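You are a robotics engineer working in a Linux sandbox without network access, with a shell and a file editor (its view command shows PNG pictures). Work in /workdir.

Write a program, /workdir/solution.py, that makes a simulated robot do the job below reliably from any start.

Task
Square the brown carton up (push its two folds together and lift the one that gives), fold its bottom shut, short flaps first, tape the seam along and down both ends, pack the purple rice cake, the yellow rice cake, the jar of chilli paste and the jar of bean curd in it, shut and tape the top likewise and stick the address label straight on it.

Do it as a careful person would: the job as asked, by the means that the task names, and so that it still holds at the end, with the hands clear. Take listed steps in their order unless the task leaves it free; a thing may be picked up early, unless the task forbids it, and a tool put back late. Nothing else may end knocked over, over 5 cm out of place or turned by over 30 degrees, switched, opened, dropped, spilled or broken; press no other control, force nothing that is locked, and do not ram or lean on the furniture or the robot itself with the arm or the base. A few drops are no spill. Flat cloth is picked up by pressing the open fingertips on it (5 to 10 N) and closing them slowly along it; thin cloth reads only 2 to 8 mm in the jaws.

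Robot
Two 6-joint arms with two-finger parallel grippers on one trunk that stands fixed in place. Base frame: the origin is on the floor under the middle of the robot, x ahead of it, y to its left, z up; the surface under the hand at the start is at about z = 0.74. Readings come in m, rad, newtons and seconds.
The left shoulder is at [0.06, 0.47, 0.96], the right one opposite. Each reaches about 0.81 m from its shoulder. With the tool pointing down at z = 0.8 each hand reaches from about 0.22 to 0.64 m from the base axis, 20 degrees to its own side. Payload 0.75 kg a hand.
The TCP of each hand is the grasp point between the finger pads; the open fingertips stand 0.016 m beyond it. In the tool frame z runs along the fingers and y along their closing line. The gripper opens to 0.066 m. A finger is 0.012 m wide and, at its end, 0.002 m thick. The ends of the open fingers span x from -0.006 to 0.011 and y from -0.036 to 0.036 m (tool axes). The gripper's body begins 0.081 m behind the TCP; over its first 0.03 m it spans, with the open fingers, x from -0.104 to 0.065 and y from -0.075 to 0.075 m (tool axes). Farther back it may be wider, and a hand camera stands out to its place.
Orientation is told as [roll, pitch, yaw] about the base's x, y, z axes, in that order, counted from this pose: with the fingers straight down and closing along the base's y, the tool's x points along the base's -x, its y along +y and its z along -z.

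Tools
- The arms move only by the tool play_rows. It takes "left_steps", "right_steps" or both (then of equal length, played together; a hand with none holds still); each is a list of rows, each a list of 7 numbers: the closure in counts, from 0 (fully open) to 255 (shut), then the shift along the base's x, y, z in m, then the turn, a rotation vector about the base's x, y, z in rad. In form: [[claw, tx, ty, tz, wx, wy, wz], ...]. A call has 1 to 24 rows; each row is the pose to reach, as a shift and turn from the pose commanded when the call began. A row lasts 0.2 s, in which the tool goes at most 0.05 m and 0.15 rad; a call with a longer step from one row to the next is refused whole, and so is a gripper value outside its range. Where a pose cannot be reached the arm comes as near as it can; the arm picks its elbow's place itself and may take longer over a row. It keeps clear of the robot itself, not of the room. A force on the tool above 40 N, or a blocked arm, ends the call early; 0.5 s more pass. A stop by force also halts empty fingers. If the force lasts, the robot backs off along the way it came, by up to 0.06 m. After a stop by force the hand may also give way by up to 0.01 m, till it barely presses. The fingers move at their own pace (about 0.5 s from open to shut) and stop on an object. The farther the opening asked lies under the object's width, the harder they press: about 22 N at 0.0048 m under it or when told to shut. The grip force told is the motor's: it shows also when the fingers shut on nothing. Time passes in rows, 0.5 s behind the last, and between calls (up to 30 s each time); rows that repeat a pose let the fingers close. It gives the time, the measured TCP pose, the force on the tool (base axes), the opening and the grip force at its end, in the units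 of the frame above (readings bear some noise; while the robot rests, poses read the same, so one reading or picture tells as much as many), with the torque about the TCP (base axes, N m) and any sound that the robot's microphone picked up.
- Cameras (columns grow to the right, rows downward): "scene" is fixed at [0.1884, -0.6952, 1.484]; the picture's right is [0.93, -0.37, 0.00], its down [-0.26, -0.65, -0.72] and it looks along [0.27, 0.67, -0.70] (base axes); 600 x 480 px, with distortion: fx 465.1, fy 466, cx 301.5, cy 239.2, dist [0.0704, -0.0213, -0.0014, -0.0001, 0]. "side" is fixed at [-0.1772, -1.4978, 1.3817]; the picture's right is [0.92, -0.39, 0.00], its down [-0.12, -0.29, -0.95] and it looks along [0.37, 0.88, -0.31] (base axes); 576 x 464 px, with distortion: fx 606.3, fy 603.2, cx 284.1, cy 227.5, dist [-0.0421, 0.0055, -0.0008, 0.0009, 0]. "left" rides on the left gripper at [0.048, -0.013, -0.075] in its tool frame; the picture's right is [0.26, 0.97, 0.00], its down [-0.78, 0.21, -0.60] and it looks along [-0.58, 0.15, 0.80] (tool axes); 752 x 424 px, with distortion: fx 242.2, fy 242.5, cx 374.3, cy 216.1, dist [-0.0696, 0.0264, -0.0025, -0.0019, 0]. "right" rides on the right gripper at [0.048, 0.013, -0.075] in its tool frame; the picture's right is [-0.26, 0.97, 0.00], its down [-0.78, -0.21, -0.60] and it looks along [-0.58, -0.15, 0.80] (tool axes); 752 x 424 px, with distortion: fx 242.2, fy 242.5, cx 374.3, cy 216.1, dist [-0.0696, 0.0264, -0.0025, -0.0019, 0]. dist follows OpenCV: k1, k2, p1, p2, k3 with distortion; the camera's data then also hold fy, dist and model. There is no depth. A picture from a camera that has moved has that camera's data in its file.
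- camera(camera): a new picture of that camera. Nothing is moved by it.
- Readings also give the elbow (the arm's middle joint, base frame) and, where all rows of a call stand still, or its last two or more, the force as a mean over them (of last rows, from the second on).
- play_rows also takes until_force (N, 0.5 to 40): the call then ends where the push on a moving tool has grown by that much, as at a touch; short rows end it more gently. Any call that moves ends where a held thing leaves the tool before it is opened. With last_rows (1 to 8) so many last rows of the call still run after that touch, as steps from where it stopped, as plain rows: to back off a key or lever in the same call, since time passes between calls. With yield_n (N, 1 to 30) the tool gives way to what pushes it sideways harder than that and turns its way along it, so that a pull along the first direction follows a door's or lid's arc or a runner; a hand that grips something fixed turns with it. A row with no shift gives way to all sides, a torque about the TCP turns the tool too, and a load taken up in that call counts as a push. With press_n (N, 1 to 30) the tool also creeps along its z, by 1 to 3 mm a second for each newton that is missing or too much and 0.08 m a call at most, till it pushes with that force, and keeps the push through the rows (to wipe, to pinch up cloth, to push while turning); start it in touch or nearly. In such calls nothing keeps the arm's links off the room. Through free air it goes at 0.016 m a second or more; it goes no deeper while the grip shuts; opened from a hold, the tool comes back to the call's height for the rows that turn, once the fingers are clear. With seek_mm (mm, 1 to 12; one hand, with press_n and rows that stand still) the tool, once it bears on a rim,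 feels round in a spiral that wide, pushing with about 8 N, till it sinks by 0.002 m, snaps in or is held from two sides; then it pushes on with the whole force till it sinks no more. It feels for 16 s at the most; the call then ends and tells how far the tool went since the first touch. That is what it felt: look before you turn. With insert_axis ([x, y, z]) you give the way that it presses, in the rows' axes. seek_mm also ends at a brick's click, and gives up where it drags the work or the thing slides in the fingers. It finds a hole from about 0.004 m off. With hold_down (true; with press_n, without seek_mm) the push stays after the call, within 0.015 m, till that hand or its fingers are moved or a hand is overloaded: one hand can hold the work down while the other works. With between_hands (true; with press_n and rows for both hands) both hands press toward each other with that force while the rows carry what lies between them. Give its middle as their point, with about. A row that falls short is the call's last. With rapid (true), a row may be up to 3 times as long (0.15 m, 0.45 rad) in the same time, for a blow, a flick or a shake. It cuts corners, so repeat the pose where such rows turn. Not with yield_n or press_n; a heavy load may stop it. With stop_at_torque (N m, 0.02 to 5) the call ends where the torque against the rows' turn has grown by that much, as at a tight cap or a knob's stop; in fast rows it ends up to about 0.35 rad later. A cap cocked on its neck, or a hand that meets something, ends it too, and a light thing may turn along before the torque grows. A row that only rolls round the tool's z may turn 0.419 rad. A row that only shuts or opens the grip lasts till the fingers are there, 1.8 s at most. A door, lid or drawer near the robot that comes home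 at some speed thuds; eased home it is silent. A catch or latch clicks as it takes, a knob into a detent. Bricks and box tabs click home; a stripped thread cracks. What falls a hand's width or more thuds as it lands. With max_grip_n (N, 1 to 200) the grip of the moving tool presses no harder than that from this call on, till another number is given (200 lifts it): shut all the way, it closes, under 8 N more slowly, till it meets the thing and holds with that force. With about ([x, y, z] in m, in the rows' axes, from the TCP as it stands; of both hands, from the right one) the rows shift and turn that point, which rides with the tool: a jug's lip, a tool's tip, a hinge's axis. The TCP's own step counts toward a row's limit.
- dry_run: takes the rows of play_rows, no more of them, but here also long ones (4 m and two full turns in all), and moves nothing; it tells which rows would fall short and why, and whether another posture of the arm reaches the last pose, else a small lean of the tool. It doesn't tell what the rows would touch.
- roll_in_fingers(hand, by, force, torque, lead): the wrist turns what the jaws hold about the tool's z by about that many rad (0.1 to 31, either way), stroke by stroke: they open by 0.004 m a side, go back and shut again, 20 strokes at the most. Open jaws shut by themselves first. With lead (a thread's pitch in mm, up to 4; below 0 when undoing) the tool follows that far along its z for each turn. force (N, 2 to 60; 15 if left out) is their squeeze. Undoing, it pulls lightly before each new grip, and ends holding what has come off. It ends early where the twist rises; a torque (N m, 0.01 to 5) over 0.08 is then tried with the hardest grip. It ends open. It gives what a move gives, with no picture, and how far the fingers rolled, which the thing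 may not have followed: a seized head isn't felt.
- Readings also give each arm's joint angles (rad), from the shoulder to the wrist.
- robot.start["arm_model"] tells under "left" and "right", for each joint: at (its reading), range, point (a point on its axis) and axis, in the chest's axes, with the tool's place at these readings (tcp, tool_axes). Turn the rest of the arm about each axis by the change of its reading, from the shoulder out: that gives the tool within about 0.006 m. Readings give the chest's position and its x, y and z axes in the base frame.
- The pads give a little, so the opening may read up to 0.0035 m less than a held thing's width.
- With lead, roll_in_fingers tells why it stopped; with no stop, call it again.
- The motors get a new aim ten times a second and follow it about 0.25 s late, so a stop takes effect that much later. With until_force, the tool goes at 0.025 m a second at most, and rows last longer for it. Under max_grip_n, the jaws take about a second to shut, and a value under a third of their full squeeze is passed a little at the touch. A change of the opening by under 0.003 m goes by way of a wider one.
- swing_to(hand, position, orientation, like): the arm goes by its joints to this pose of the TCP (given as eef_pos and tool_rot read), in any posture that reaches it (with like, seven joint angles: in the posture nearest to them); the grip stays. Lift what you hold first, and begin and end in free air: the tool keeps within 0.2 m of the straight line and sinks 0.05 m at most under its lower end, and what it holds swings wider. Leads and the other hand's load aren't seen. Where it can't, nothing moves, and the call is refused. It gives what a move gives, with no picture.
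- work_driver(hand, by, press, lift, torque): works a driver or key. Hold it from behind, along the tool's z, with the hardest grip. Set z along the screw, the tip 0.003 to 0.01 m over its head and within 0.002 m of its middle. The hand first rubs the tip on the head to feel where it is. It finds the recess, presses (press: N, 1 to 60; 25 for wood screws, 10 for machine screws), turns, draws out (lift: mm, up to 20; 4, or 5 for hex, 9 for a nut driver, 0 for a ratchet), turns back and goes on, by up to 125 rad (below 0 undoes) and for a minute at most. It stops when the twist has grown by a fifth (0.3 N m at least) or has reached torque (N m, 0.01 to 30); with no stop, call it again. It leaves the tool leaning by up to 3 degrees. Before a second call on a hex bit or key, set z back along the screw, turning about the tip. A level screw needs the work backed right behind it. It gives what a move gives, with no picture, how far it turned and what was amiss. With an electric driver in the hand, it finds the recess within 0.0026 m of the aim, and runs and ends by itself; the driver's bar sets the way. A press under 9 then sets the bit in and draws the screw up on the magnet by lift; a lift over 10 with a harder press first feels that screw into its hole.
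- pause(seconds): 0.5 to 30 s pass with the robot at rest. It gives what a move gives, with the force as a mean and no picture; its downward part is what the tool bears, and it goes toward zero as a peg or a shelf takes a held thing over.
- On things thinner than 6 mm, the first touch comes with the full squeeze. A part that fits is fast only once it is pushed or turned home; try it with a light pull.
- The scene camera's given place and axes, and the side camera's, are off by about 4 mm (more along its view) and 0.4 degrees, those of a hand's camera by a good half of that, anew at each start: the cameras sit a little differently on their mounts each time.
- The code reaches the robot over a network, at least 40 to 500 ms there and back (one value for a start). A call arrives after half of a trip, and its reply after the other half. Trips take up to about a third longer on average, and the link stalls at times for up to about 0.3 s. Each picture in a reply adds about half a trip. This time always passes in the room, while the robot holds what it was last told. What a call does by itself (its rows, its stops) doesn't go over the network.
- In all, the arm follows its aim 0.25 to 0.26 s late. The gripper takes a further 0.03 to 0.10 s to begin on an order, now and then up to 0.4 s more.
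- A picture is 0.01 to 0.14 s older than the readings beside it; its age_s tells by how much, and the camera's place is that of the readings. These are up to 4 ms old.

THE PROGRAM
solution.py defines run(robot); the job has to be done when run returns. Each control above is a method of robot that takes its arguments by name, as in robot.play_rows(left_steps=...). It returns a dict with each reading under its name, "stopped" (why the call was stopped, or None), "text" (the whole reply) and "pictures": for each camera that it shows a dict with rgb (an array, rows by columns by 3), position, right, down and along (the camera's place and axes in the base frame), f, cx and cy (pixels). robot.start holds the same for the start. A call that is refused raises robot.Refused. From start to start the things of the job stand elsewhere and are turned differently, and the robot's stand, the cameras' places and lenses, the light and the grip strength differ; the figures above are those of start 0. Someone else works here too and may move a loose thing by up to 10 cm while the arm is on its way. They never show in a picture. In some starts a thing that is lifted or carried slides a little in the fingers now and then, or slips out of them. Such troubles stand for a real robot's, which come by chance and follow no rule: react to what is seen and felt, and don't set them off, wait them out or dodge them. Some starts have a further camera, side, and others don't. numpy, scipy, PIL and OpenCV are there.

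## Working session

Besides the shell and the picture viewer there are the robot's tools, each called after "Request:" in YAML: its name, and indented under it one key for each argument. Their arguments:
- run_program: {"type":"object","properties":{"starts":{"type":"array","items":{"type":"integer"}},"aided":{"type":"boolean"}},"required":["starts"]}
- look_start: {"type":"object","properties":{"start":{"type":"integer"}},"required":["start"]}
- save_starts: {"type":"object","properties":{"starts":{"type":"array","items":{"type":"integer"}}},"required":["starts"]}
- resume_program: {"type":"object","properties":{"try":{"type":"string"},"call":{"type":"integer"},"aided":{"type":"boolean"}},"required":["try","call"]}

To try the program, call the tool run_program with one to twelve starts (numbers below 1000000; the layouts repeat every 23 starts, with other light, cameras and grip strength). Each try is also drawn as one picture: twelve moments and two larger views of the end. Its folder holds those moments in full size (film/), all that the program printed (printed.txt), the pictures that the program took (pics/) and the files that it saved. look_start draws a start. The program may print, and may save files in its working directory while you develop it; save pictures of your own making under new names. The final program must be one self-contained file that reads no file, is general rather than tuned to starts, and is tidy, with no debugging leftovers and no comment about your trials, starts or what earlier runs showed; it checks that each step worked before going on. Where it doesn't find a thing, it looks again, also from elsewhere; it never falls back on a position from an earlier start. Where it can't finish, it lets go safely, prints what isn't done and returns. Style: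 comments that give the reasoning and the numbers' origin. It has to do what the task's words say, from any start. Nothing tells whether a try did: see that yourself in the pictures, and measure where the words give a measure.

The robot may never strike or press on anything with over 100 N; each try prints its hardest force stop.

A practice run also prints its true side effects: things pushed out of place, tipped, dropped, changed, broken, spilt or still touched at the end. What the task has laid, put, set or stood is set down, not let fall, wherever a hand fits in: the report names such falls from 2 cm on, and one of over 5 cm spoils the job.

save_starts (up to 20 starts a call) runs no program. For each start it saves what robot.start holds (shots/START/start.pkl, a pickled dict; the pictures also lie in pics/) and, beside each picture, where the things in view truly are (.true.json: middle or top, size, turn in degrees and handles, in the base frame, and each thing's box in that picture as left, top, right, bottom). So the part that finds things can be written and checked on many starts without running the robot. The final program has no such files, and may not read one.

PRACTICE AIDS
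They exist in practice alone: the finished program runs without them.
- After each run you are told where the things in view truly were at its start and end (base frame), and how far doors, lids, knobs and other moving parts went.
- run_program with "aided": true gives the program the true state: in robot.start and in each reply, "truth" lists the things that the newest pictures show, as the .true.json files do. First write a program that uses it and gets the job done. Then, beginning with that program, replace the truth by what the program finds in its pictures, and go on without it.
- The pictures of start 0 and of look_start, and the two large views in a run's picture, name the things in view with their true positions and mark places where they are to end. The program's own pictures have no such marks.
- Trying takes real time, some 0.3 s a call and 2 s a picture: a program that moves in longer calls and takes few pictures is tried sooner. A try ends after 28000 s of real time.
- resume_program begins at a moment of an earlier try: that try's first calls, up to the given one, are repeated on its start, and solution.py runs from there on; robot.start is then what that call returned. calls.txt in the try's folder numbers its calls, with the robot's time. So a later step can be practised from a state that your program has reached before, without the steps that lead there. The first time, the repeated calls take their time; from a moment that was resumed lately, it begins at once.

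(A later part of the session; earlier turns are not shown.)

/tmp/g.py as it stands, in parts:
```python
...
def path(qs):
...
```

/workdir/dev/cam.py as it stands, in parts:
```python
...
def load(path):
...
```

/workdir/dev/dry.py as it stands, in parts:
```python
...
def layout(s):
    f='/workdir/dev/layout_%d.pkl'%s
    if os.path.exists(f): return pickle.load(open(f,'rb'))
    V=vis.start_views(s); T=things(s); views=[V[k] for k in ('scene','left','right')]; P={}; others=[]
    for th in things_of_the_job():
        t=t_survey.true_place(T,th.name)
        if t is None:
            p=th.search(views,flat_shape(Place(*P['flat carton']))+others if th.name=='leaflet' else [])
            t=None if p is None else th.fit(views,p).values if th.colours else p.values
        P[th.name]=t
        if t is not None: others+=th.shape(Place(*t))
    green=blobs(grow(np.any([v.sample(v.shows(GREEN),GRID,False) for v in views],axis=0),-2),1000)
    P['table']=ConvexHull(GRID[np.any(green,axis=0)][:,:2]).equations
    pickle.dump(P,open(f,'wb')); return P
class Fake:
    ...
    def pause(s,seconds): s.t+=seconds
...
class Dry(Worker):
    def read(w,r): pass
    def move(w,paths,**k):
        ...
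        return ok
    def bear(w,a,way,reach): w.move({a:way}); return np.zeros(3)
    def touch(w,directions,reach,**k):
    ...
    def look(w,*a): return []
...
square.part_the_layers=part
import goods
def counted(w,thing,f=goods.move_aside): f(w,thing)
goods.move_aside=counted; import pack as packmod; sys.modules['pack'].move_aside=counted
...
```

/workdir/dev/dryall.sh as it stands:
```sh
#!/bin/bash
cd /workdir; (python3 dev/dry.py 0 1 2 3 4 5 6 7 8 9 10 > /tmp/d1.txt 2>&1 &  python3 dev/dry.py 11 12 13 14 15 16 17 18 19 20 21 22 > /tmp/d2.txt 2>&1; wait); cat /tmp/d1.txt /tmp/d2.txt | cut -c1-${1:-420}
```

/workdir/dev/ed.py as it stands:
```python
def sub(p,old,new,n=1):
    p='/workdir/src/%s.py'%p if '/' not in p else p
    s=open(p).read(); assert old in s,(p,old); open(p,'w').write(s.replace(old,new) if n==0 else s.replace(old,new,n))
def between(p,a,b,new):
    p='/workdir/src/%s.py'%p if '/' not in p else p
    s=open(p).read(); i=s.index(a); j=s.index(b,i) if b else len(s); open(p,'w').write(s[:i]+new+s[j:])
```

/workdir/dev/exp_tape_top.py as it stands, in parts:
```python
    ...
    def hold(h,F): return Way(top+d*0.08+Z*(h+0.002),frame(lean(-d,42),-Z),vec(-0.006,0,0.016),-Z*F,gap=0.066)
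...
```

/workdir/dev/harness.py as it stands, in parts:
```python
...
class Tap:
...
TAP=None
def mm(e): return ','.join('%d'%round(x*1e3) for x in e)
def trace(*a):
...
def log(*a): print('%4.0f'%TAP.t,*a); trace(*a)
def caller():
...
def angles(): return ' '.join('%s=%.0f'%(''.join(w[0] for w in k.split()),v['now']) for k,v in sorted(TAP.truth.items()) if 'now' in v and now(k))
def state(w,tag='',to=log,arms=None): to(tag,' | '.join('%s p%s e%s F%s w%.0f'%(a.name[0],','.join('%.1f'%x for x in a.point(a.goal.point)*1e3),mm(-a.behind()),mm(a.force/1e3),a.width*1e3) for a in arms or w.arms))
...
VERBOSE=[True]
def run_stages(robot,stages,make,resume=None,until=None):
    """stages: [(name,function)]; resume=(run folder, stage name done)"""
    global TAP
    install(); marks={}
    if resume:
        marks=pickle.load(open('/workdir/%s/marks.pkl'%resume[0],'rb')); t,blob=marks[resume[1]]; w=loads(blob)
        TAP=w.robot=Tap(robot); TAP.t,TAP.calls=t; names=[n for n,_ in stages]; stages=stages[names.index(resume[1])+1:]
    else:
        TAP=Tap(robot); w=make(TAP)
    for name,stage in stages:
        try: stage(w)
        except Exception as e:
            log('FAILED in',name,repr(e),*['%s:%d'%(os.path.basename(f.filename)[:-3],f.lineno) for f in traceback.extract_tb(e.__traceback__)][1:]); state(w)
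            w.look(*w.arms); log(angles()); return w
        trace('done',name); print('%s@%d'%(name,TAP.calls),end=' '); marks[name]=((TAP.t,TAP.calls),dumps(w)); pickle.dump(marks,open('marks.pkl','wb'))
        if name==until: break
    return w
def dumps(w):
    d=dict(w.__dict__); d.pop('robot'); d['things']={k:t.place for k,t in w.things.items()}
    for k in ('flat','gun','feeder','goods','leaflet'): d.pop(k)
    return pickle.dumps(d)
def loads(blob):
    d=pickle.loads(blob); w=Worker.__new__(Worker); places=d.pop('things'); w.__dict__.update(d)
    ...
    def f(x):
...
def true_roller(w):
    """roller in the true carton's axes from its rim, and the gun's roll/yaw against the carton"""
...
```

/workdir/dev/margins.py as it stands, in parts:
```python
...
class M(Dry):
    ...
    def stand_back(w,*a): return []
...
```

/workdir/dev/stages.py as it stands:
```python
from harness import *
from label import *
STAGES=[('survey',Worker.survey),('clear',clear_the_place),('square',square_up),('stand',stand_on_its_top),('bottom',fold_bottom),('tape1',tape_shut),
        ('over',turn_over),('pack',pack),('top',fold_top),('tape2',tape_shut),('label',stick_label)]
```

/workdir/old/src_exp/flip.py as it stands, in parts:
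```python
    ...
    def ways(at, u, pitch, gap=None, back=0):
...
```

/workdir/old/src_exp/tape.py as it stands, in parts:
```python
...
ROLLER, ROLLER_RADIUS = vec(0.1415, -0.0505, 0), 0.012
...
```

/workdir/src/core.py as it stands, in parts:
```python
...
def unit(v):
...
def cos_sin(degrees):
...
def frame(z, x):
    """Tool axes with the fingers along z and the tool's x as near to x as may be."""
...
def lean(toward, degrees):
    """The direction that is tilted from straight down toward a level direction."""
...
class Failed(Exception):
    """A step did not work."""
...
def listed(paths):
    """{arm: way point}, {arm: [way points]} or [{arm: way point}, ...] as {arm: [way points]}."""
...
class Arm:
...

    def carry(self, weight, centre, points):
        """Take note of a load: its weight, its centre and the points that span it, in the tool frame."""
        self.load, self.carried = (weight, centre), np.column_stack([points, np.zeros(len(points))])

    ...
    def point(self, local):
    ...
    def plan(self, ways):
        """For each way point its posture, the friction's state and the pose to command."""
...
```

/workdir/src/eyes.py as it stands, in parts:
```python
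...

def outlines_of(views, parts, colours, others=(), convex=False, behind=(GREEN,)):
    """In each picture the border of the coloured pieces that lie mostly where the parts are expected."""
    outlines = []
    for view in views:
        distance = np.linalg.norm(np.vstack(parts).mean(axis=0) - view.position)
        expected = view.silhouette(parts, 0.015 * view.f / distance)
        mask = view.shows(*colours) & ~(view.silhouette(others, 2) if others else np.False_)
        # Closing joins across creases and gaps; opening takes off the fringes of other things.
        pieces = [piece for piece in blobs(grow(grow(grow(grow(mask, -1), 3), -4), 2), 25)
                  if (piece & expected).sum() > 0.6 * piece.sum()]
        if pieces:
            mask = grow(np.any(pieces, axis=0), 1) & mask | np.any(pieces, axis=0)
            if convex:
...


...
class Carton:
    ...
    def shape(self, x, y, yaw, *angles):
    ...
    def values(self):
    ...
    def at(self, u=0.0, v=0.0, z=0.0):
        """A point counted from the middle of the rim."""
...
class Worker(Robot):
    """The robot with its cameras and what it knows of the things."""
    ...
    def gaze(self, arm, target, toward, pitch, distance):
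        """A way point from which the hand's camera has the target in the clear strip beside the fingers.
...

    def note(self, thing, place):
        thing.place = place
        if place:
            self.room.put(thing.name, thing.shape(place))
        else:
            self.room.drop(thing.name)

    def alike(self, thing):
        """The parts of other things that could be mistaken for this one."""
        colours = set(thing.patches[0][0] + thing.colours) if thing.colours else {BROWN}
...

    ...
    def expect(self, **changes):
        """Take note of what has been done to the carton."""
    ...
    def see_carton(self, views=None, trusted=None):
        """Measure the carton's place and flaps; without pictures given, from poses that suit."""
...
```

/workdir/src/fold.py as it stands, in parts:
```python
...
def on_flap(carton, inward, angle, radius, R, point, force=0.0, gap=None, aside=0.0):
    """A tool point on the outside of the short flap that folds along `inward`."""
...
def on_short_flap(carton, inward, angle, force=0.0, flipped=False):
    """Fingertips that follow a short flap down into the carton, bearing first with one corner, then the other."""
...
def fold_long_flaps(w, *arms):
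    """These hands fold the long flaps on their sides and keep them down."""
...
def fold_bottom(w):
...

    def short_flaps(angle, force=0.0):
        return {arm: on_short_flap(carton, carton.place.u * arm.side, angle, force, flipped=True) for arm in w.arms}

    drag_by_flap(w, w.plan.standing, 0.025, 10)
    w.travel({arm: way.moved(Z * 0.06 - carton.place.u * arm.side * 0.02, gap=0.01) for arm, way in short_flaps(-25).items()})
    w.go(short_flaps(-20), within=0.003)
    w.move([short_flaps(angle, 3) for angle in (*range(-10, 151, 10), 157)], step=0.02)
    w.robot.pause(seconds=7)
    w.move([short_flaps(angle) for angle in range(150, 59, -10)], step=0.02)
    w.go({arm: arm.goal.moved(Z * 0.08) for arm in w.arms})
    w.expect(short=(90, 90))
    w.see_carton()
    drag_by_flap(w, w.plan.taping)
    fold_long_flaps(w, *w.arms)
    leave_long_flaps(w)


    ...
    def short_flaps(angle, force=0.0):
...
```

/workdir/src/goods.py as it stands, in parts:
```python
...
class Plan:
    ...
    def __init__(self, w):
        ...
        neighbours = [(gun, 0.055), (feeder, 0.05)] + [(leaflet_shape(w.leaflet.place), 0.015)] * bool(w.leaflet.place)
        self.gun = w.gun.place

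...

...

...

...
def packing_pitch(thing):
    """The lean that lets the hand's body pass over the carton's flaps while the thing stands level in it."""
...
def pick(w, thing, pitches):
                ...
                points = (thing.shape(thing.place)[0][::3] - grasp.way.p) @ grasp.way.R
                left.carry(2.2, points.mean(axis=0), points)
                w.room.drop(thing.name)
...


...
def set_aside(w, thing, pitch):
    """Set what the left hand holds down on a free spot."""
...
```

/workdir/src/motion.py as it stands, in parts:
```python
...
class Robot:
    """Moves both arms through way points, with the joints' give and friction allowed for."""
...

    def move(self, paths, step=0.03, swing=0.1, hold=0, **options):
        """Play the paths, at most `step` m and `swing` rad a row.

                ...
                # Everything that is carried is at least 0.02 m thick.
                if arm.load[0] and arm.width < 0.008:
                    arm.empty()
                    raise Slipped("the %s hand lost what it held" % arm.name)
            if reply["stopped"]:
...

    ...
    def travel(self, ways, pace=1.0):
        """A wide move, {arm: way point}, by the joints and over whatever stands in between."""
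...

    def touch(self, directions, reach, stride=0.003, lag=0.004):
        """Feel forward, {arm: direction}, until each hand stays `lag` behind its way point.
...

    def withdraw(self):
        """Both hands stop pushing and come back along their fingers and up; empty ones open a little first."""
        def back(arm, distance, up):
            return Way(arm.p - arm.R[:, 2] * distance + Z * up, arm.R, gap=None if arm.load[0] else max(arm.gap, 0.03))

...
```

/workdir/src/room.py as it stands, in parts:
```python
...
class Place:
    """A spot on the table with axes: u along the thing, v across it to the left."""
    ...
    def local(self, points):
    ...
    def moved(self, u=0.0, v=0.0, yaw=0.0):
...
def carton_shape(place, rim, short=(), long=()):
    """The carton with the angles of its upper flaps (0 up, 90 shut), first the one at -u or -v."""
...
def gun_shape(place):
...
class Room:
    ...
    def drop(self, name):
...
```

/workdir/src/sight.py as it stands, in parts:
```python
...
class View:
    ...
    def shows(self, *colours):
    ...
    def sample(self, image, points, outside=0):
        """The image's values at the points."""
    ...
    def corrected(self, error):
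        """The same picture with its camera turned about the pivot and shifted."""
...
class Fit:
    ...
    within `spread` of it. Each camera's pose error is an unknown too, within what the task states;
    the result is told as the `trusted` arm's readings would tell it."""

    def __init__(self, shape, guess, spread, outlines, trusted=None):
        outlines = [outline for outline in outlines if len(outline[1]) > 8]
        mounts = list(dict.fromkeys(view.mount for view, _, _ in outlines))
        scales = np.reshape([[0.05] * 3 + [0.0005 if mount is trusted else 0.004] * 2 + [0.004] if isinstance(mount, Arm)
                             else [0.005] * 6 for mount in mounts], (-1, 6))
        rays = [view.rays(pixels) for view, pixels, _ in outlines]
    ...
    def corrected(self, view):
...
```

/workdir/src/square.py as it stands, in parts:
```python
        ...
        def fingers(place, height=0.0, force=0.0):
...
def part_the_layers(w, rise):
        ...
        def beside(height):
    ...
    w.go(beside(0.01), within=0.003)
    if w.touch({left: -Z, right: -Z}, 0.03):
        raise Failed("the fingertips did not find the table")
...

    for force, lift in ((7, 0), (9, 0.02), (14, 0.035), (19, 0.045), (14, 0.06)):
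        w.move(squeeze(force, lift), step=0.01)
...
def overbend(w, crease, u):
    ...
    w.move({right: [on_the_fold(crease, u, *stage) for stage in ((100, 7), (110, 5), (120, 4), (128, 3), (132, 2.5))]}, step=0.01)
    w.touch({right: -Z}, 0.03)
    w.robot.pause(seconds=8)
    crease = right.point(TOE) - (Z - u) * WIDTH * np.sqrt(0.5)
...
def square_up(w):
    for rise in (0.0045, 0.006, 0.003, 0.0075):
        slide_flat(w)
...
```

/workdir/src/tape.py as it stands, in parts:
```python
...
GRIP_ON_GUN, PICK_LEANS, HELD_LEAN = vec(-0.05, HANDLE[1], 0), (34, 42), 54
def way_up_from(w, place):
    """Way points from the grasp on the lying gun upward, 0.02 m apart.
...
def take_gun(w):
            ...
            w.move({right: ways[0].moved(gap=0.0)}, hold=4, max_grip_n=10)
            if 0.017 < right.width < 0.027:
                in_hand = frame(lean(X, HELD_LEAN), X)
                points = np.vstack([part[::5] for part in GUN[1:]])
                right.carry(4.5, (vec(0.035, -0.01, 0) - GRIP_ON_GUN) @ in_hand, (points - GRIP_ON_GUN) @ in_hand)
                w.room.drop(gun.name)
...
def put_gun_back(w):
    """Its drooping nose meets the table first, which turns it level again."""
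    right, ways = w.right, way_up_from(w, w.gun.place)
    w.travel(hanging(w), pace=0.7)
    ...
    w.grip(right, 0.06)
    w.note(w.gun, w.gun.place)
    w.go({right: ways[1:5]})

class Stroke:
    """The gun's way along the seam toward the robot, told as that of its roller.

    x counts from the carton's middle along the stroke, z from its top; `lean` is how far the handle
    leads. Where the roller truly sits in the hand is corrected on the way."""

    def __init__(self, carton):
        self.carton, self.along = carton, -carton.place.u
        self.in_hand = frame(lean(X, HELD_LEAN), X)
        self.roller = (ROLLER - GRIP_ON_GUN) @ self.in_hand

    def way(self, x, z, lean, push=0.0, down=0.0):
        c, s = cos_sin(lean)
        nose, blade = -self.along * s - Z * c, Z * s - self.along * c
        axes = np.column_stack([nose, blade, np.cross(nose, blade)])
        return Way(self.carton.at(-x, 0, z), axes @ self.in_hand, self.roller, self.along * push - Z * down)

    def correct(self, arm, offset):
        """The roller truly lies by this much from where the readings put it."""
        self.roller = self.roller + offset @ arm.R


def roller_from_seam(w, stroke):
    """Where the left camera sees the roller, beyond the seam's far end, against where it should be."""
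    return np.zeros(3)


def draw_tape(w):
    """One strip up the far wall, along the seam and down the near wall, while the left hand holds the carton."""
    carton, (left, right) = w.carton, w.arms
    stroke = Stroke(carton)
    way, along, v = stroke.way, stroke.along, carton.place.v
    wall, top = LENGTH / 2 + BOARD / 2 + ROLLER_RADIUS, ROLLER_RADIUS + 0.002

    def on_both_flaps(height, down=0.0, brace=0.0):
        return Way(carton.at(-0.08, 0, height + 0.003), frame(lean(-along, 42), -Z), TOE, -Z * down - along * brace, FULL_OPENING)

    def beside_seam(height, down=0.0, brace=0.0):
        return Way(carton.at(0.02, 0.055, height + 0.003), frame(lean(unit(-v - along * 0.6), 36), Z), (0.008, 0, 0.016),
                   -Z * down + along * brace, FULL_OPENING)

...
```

View /workdir/pics/t.png

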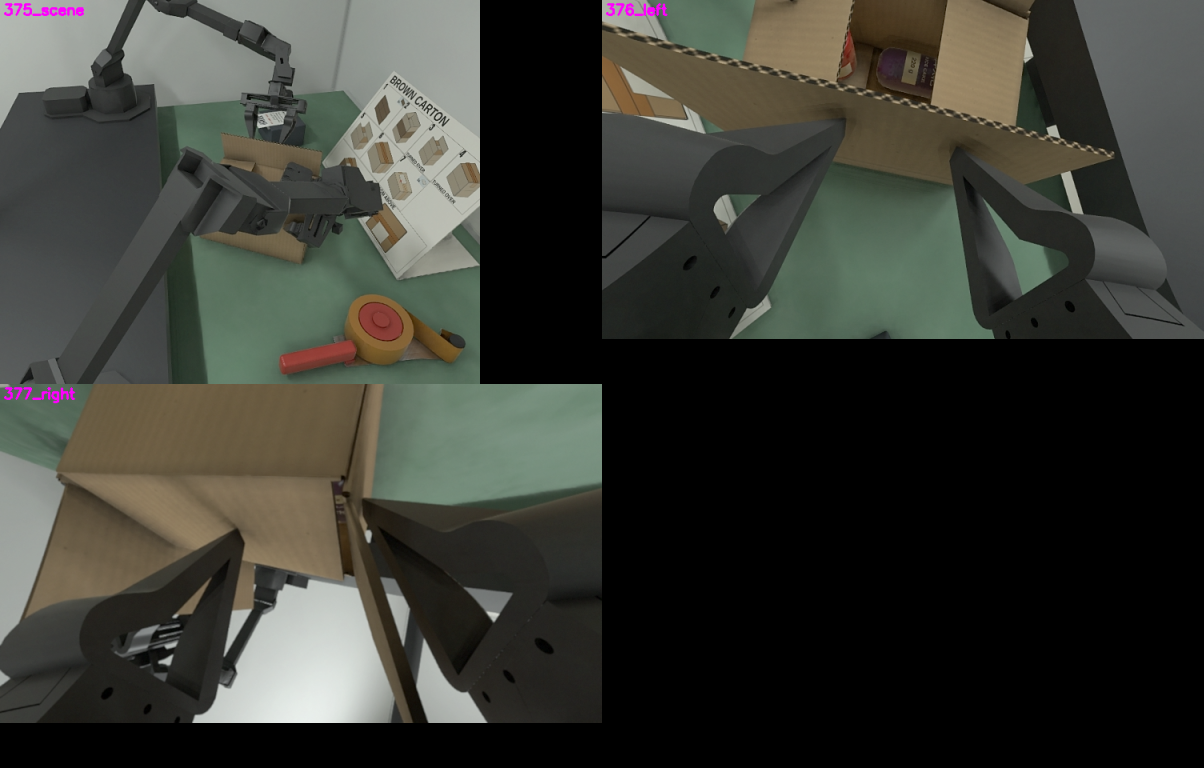

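```bash
cd /workdir
python3 - <<'E'
import sys; sys.path[:0]=['dev']
from ed import *
# ---- motion: bear for several arms, no more touch
between('motion','    def touch(self','    def withdraw','''    def bear(self, ways, reach):
        """Press on surfaces whose places are known only within `reach`, with the way points' pushes.

        A soft arm comes to rest on the surface whatever it was told, so its way point is moved to
        there until the two agree. Returns, for each arm, how far along its push the way point went."""
        shifts = dict.fromkeys(ways, 0.0)
        for _ in range(6):
            self.move({arm: way.moved(unit(way.push) * shifts[arm]) for arm, way in ways.items()}, step=0.006)
            ahead = {arm: -arm.behind() @ unit(way.push) for arm, way in ways.items()}
            shifts = {arm: shifts[arm] + ahead[arm] for arm in ways}
            if max(map(abs, shifts.values())) > reach:
                break
            if max(map(abs, ahead.values())) < 0.003:
                return shifts
        raise Failed("a hand finds nothing to bear on")

''')
sub('motion','''                if arm.load[0] and arm.width < 0.008:
                    arm.empty()
''','''                if arm.held and arm.width < 0.008:
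                    self.note(arm.held, Place(*arm.point(arm.load[1])[:2], arm.held.place.yaw))
                    arm.empty()
''')
sub('motion','gap=None if arm.load[0] else','gap=None if arm.held else')
sub('motion','''    def move(self, paths''','''    def note(self, thing, place):
        """Take note of where a thing now is; None if it has left the table."""
        thing.place = place
        if place:
            self.room.put(thing.name, thing.shape(place))
        else:
            self.room.drop(thing.name)

    def move(self, paths''')
between('eyes','    def note(self, thing','    def alike','')
between('core','    def carry(self','    def read','''    def carry(self, thing, weight, centre, points):
        """Take note of a load: its weight, its centre and the points that span it, in the tool frame."""
        self.held, self.load, self.carried = thing, (weight, centre), np.column_stack([points, np.zeros(len(points))])

    def empty(self):
        self.carry(None, 0.0, np.zeros(3), np.zeros((0, 3)))

''')
sub('goods','left.carry(2.2,','left.carry(thing, 2.2,')
sub('tape','right.carry(4.5,','right.carry(gun, 4.5,')
# ---- sight
sub('sight','outlines, trusted=None):','outlines, trusted=None, aligned=False):')
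sub('sight','''readings would tell it."""''','''readings would tell it. Pictures that an earlier fit
    has `aligned` are taken as they are."""''')
sub('sight','''else 0.004] * 2 + [0.004] if isinstance(mount, Arm)
                             else [0.005] * 6 for mount in mounts], (-1, 6))''','''else 0.006] * 2 + [0.004] if isinstance(mount, Arm)
                             else [0.005] * 6 for mount in mounts], (-1, 6)) * (0.02 if aligned else 1)''')
# ---- crack
between('square','    if w.touch({left: -Z, right: -Z}','    for force, lift in','''    w.bear({arm: way.moved(push=-Z * 9) for arm, way in beside(0).items()}, 0.025)
    near, far = left.point(TOE), right.point(TOE) + Z * rise
    w.move({left: Way(near, axes[left], TOE, -Z * 3)})
    w.go({right: Way(far, axes[right], TOE)}, within=0.001)

    def squeeze(force, lift):
        return {left: Way(near, axes[left], TOE, u * force - Z * 4),
                right: Way(far + Z * lift - u * lift ** 2 / 0.45, axes[right], TOE, -u * force)}

    # The hands follow their push until the folds stop them.
    for _ in range(5):
        w.move(squeeze(7, 0), step=0.004, hold=1)
        closed = (left.point(TOE) - near) @ u, (right.point(TOE) - far) @ u
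        near, far = left.point(TOE), far + u * closed[1]
        span = np.linalg.norm(right.point(TOE) - near)
        if closed[0] - closed[1] < 0.004 and span < FLAT[0] + 0.01 or span < FLAT[0] - 0.03:
            break
''')
sub('square','((7, 0), (9, 0.02)','((9, 0.02)')
sub('square','(0.0045, 0.006, 0.003, 0.0075)','(0.0065, 0.0045, 0.0085, 0.003)')
sub('square','''    w.touch({right: -Z}, 0.03)
''','''    w.bear({right: right.goal.moved(push=right.goal.push * vec(1, 1, 0) / 2 - Z * 7)}, 0.03)
''')
# ---- top flaps
between('fold','    def short_flaps(angle, force=0.0):\n        finger','    w.expect(short=(90, 90))\n    fold_long_flaps(w, left)','''    def short_flaps(angle, force=0.0):
        """On its way down the outer finger keeps 0.015 m from the wall."""
        finger = vec(np.interp(angle, [30, 70], [-0.006, 0.008]), -FULL_OPENING / 2, 0.016)
        return {left: on_short_flap(carton, u, angle, force),
                right: on_flap(carton, -u, angle, np.interp(angle, [40, 90], [0.062, 0.055]), astride, finger, force,
                               FULL_OPENING, np.interp(angle, [40, 90], [-0.062, -0.041]))}

    w.travel({arm: way.moved(Z * 0.04, gap=way.gap) for arm, way in short_flaps(-20).items()})
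    w.go(short_flaps(-20), within=0.003)
    w.move([short_flaps(angle, 2 if angle < 50 else 3) for angle in range(0, 101, 10)], step=0.02)
    w.move({right: right.goal.moved(carton.place.v * 0.011)}, step=0.005)
    # The cakes stop the near flap at about 146 degrees.
    w.move({left: [on_short_flap(carton, u, angle, 3) for angle in range(105, 156, 10)]}, step=0.02)
    w.robot.pause(seconds=10)
    w.move({left: [on_short_flap(carton, u, angle) for angle in range(135, 59, -15)]}, step=0.02)
''')
# ---- tape
between('tape','class Stroke:','','''class Stroke:
    """The gun's way along the seam toward the robot, told as that of its roller.

    x counts from the carton's middle along the stroke, z from its top; `lean` is how far the handle leads."""

    def __init__(self, carton):
        self.carton = carton
        self.in_hand = frame(lean(X, HELD_LEAN), X)
        self.roller = (ROLLER - GRIP_ON_GUN) @ self.in_hand

    def way(self, x, z, lean, push=0.0, down=0.0):
        c, s = cos_sin(lean)
        u = self.carton.place.u
        nose, blade = u * s - Z * c, Z * s + u * c
        R, force = np.column_stack([nose, blade, np.cross(nose, blade)]) @ self.in_hand, -u * push - Z * down
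        # The pads give, so the gun turns back under the push, by a radian for 18 N m.
        axle = self.in_hand[2]
        give = axle * (np.cross(self.roller, -force @ R) @ axle) / 18
        return Way(self.carton.at(-x, 0, z), R, rot(give) @ self.roller, force)

    def align(self, w):
        """Measure where the hanging roller truly is against the carton; returns by how much it was off."""
        carton, right = self.carton, w.right
        views, behind = w.look(w.left), (GREEN, LIGHT, CREAM)
        roller, axes = right.point(self.roller), right.R @ self.in_hand.T

        def gun(*error):
            return [roller + error[:3] + (points - ROLLER) @ (rot(error[3:]) @ axes).T for points in GUN[:4]]

        def shut(*values):
            return carton_shape(Place(*values), carton.rim + BOARD / 2)

        error = np.zeros(6)
        frame_fit = Fit(shut, carton.place.values, (0.008, 0.008, 3),
                        outlines_of(views, shut(*carton.place.values), (BROWN, ORANGE), gun(*error), behind=behind))
        views = [frame_fit.corrected(view) for view in views]
        for _ in range(2):
            fit = Fit(gun, error, (0.02,) * 3 + (0.06,) * 3,
                      outlines_of(views, gun(*error), (RED, ORANGE), frame_fit.parts, behind=behind, slack=0.04), aligned=True)
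            error = fit.values
        if frame_fit.support < 60 or fit.support < 40:
            raise Failed("the gun and the carton do not show together")
        carton.place = Place(*frame_fit.values)
        self.roller = self.roller + error[:3] @ right.R
        return np.linalg.norm(error[:3])


def draw_tape(w):
    """One strip up the far wall, along the seam and down the near wall, while the left hand holds the carton.

    The tape sticks where the roller bears with some 4 N; the joints' friction takes a part of each push."""
    carton, (left, right) = w.carton, w.arms
    stroke = Stroke(carton)
    way, u, v = stroke.way, carton.place.u, carton.place.v
    wall, top = LENGTH / 2 + BOARD / 2 + ROLLER_RADIUS, ROLLER_RADIUS + 0.002

    def on_both_flaps(height, down=0.0, brace=0.0):
        return Way(carton.at(-0.08, 0, height + 0.003), frame(lean(u, 42), -Z), HEEL, -Z * down + u * brace, FULL_OPENING)

    def beside_seam(height, down=0.0, brace=0.0):
        return Way(carton.at(0.02, 0.055, height + 0.003), frame(lean(unit(u * 0.6 - v), 36), Z), TOE,
                   -Z * down - u * brace, FULL_OPENING)

    def lay_far_wall():
        w.go({right: [way(-wall - 0.022, -0.01, 0), way(-wall - 0.018, -0.054, -15)]}, within=0.003)
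        w.move({left: on_both_flaps(0, 12, 4)})
        far = w.bear({right: way(-wall, -0.054, -15, 8)}, 0.035)[right] - wall
        w.move({right: way(far, -0.004, -10, 8)}, step=0.008)
        w.move({right: [way(far - 0.004, 0, -5), way(far - 0.004, 0.03, 5)], left: [on_both_flaps(0, 12)] * 2}, step=0.01)

    def lay_top():
        """The gun stays upright over its roller, so that the push does not twist it in the fingers."""
        w.go({right: way(-0.1, 0.03, 12)})
        level = top - w.bear({right: way(-0.1, top, 12, 0, 11)}, 0.025)[right]
        w.move({right: [way(-0.114, level, 12, 0, 11), way(-0.065, level, 14, 1, 11)]}, step=0.008)
        w.go({left: [on_both_flaps(0.03), on_both_flaps(0.05).moved(v * 0.15)]})
        w.move({right: way(0.085, level, 18, 1, 11)}, step=0.01)
        w.travel({left: beside_seam(0.05).moved(v * 0.05)})
        w.go({left: beside_seam(0.02)})
        w.move({left: beside_seam(0, 12)}, step=0.01)
        w.move({right: [way(0.114, level, 20, 1, 11), way(0.11, level + 0.012, 22)]}, step=0.008)

    def lay_near_wall():
        """The handle leads far, so that the roll clears the rim; tipping the gun back onto its blade cuts the tape."""
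        w.go({right: way(0.1, top + 0.02, 52)})
        rim = -w.bear({right: way(0.1, top, 52, 0, 7)}, 0.025)[right]
        w.move({right: [way(0.1, rim + top + 0.01, 52), way(wall + 0.012, rim + top + 0.004, 52), way(wall + 0.016, rim - 0.025, 52)],
                left: [beside_seam(0, 12)] * 2 + [beside_seam(0, 12, 3)]}, step=0.01)
        near = wall - w.bear({right: way(wall, rim - 0.025, 52, -8)}, 0.03)[right]
        w.move({right: [way(near, rim + z, 52, -9) for z in (-0.01, -0.054)]}, step=0.006)
        w.move({right: way(near, rim - 0.054, 31, -7)}, step=0.01)
        w.move({right: [way(near + 0.015, rim - 0.05, 30), way(near + 0.025, 0.05, 30)], left: [beside_seam(0, 12)] * 2}, step=0.01)

    w.travel({left: on_both_flaps(0.08)})
    w.go({left: on_both_flaps(0.06)}, within=0.003)
    w.move({left: [on_both_flaps(0.03, 5), on_both_flaps(0, 12)]}, step=0.01)
    w.expect(long=(90, 90))
    w.travel({right: way(-wall - 0.03, 0.035, 8)}, pace=0.7)
    for _ in range(3):
        w.go({right: way(-wall - 0.03, 0.035, 8)}, within=0.003)
        if stroke.align(w) < 0.012:
            break
    lay_far_wall()
    lay_top()
    lay_near_wall()
    w.go({right: way(0.1, 0.1, 25).moved(-v * 0.15), left: beside_seam(0.08)})


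def bare_spots(w):
    """The places (u, z) on the seam and down both ends where the pictures show card instead of tape."""
    carton = w.carton
    u, v = carton.place.u, carton.place.v
    views = w.stand_back(carton.at())
    w.see_carton(views)
    w.travel({w.left: w.gaze(w.left, carton.at(-LENGTH / 2), u - v * 0.6, 25, 0.17),
              w.right: w.gaze(w.right, carton.at(LENGTH / 2), v - u * 0.75, 30, 0.16)})
    views += w.look(*w.arms)[1:]
    views = [Fit(carton.shape, carton.values, (0.001, 0.001) + (0.3,) * 5,
                 outlines_of([view], carton.shape(*carton.values), (BROWN, ORANGE), gun_shape(w.gun.place))).corrected(view)
             for view in views]
    spots = [(x, BOARD / 2, Z) for x in np.arange(-0.11, 0.111, 0.02)]
    spots += [(end * (LENGTH + BOARD) / 2, z, u * end) for end in (-1, 1) for z in (-0.012, -0.03, -0.046)]
    bare = []
    for x, z, normal in spots:
        # Tape is redder and less blue than the card on either side of it, where it does not glare.
        points, votes = vec(*[carton.at(x, y, z) for y in (-0.055, -0.045, 0.045, 0.055, -0.012, -0.007, 0.007, 0.012)]), 0.0
        for view in views:
            toward = view.position - points[-1]
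            card = view.sample(view.shows(BROWN, ORANGE), points, False)
            if unit(toward) @ normal > 0.25 and card[:4].sum() >= 2 and card[4:].sum() >= 3:
                warmth = view.sample(view.shade, points) @ vec(1, -1)
                more = np.median(warmth[4:][card[4:]]) - np.median(warmth[:4][card[:4]])
                votes += (1.5 if more > 0.15 else -1 if abs(more) < 0.07 else 0) * (unit(toward) @ normal) / np.linalg.norm(toward)
        if votes < 0:
            bare.append((x, z))
    return bare


def tape_shut(w):
    w.see_carton()
    take_gun(w)
    draw_tape(w)
    put_gun_back(w)
    if bare_spots(w):
        raise Failed("the tape leaves a part of the seam bare")
''')
sub('tape','''    right, ways = w.right, way_up_from(w, w.gun.place)''','''    right, ways = w.right, way_up_from(w, w.plan.gun)''')
sub('tape','''    w.note(w.gun, w.gun.place)''','''    w.note(w.gun, w.plan.gun)''')
sub('tape','''            if 0.017 < right.width < 0.027:
''','''            if 0.017 < right.width < 0.027:
                # It goes back to where it was first taken from, as this hand's readings tell that.
                w.plan.gun = w.plan.gun or gun.place
''')
sub('goods','self.gun = w.gun.place','self.gun = None')
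sub('eyes','convex=False, behind=(GREEN,)):\n    """In each','convex=False, behind=(GREEN,), slack=0.015):\n    """In each')
sub('eyes','parts, 0.015 * view.f','parts, slack * view.f')
open('src/job.py','w').write('''from label import *

# ---------------------------------------------------------------- the job

STEPS = [("finding the things", Worker.survey), ("clearing the place", clear_the_place),
         ("squaring the carton up", square_up), ("standing it on its top", stand_on_its_top),
         ("folding the bottom", fold_bottom), ("taping the bottom", tape_shut), ("turning it over", turn_over),
         ("packing", pack), ("folding the top", fold_top), ("taping the top", tape_shut), ("sticking the label on", stick_label)]
TRIES = 4


def let_go(w):
    """Draw both hands back and set down what they hold."""
    w.withdraw()
    for _ in range(2):
        try:
            if w.left.held:
                set_aside(w, w.left.held, packing_pitch(w.left.held))
            if w.right.held:
                put_gun_back(w)
            return
        except (Failed, w.robot.Refused):
            w.withdraw()


def attempt(w, name, step):
    """Each step begins with a look at how things are, so after a trouble it is simply begun anew."""
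    for _ in range(TRIES):
        try:
            step(w)
            return True
        except (Failed, w.robot.Refused) as trouble:
            print("Trouble with %s: %s." % (name, trouble))
            let_go(w)
    return False


def run(robot):
    w = Worker(robot)
    for number, (name, step) in enumerate(STEPS):
        if not attempt(w, name, step):
            print("Not done: %s." % ", ".join(name for name, _ in STEPS[number:]))
            return
    print("The carton is packed, taped and labelled.")
''')
sub('dev/harness.py'.replace('dev/','/workdir/dev/'),'''        try: stage(w)
        except Exception as e:
            log('FAILED in',name,repr(e),*['%s:%d'%(os.path.basename(f.filename)[:-3],f.lineno) for f in traceback.extract_tb(e.__traceback__)][1:]); state(w)
            w.look(*w.arms); log(angles()); return w
''','''        import job
        for k in range(tries):
            try: stage(w); break
            except Exception as e:
                log('FAILED in',name,'' if isinstance(e,Failed) and 'cannot reach' not in str(e) else repr(e),*['%s:%d'%(os.path.basename(f.filename)[:-3],f.lineno) for f in traceback.extract_tb(e.__traceback__) if '/src/' in f.filename and 'motion' not in f.filename]); state(w,to=trace)
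                w.look(*w.arms); trace(angles())
                if k==tries-1 or not isinstance(e,Failed): return w
                job.let_go(w)
        if name in('tape1','tape2','label','pack'): w.look(*w.arms)
''')
sub('/workdir/dev/harness.py','resume=None,until=None):','resume=None,until=None,tries=3):')
sub('/workdir/dev/harness.py','''    return pickle.dumps(d)''','''    return pickle.dumps(d)
def dump(name,obj): pickle.dump(obj,open('%s_%d.pkl'%(name,TAP.calls),'wb'))''')
sub('/workdir/dev/stages.py','from label import *','from job import *')
sub('/workdir/dev/dry.py',"def bear(w,a,way,reach): w.move({a:way}); return np.zeros(3)","def bear(w,ways,reach): w.move(ways); return dict.fromkeys(ways,0.0)")
sub('/workdir/dev/dry.py',"import goods\n","tape.Stroke.align=lambda s,w:0\nbs=tape.bare_spots\ndef bare(w):\n    o=tape.outlines_of; tape.outlines_of=lambda *a,**k:[]\n    try: return bs(w)\n    finally: tape.outlines_of=o\ntape.bare_spots=bare\nimport goods\n")
E
cat > dev/watch.py <<'E'
"""extra logging against the truth"""
from stages import *
import tape, harness
def watch(stroke=True):
    al=tape.Stroke.align
    def align(s,w):
        before=w.right.point(s.roller); r=al(s,w); t=true_roller(w)
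        loc=lambda p: w.carton.place.local(p)-Z*w.carton.rim
        trace('align moved',mm(loc(w.right.point(s.roller))-loc(before)),'left over',t and mm(t[0]-loc(w.right.point(s.roller)))); return r
    tape.Stroke.align=align
    bs=tape.bare_spots
    def bare(w):
        b=bs(w); (log if b else trace)('bare',[mm(x) for x in b]); return b
    tape.bare_spots=bare
    mv=Robot.move
    def watched(w,paths,**k):
        r=mv(w,paths,**k); c=caller()
        if stroke and c.startswith('lay_') and w.right in listed(paths) and w.right.goal.push.any() and k.get('step')!=0.006 or stroke and c.startswith('lay_near') and w.right.goal.push.any():
            w.look(); t=true_roller(w); trace('   true',c,t and (mm(t[0]),t[1].round()))
        return r
    Robot.move=watched
E
cat > solution.py <<'E'
import sys; sys.path.insert(0,'/workdir/dev')
from watch import *
def run(robot):
    watch()
    run_stages(robot,STAGES,Worker)
E
JOLT=1 dev/dryall.sh | grep -E "FAILED|route|Error|gun|tape|lay_" | cut -c1-250
```

```text
0 t=720 flat -0.13 pack -0.025 route put_in l 12 |
13 t=754 flat -0.07 pack -0.025 | slide_flat/r/gun -5 part_the_layers/r/gun -9 stand_on_its_top/r/slab -10
17 t=738 flat -0.07 pack -0.025 | part_the_layers/r/gun -6
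```

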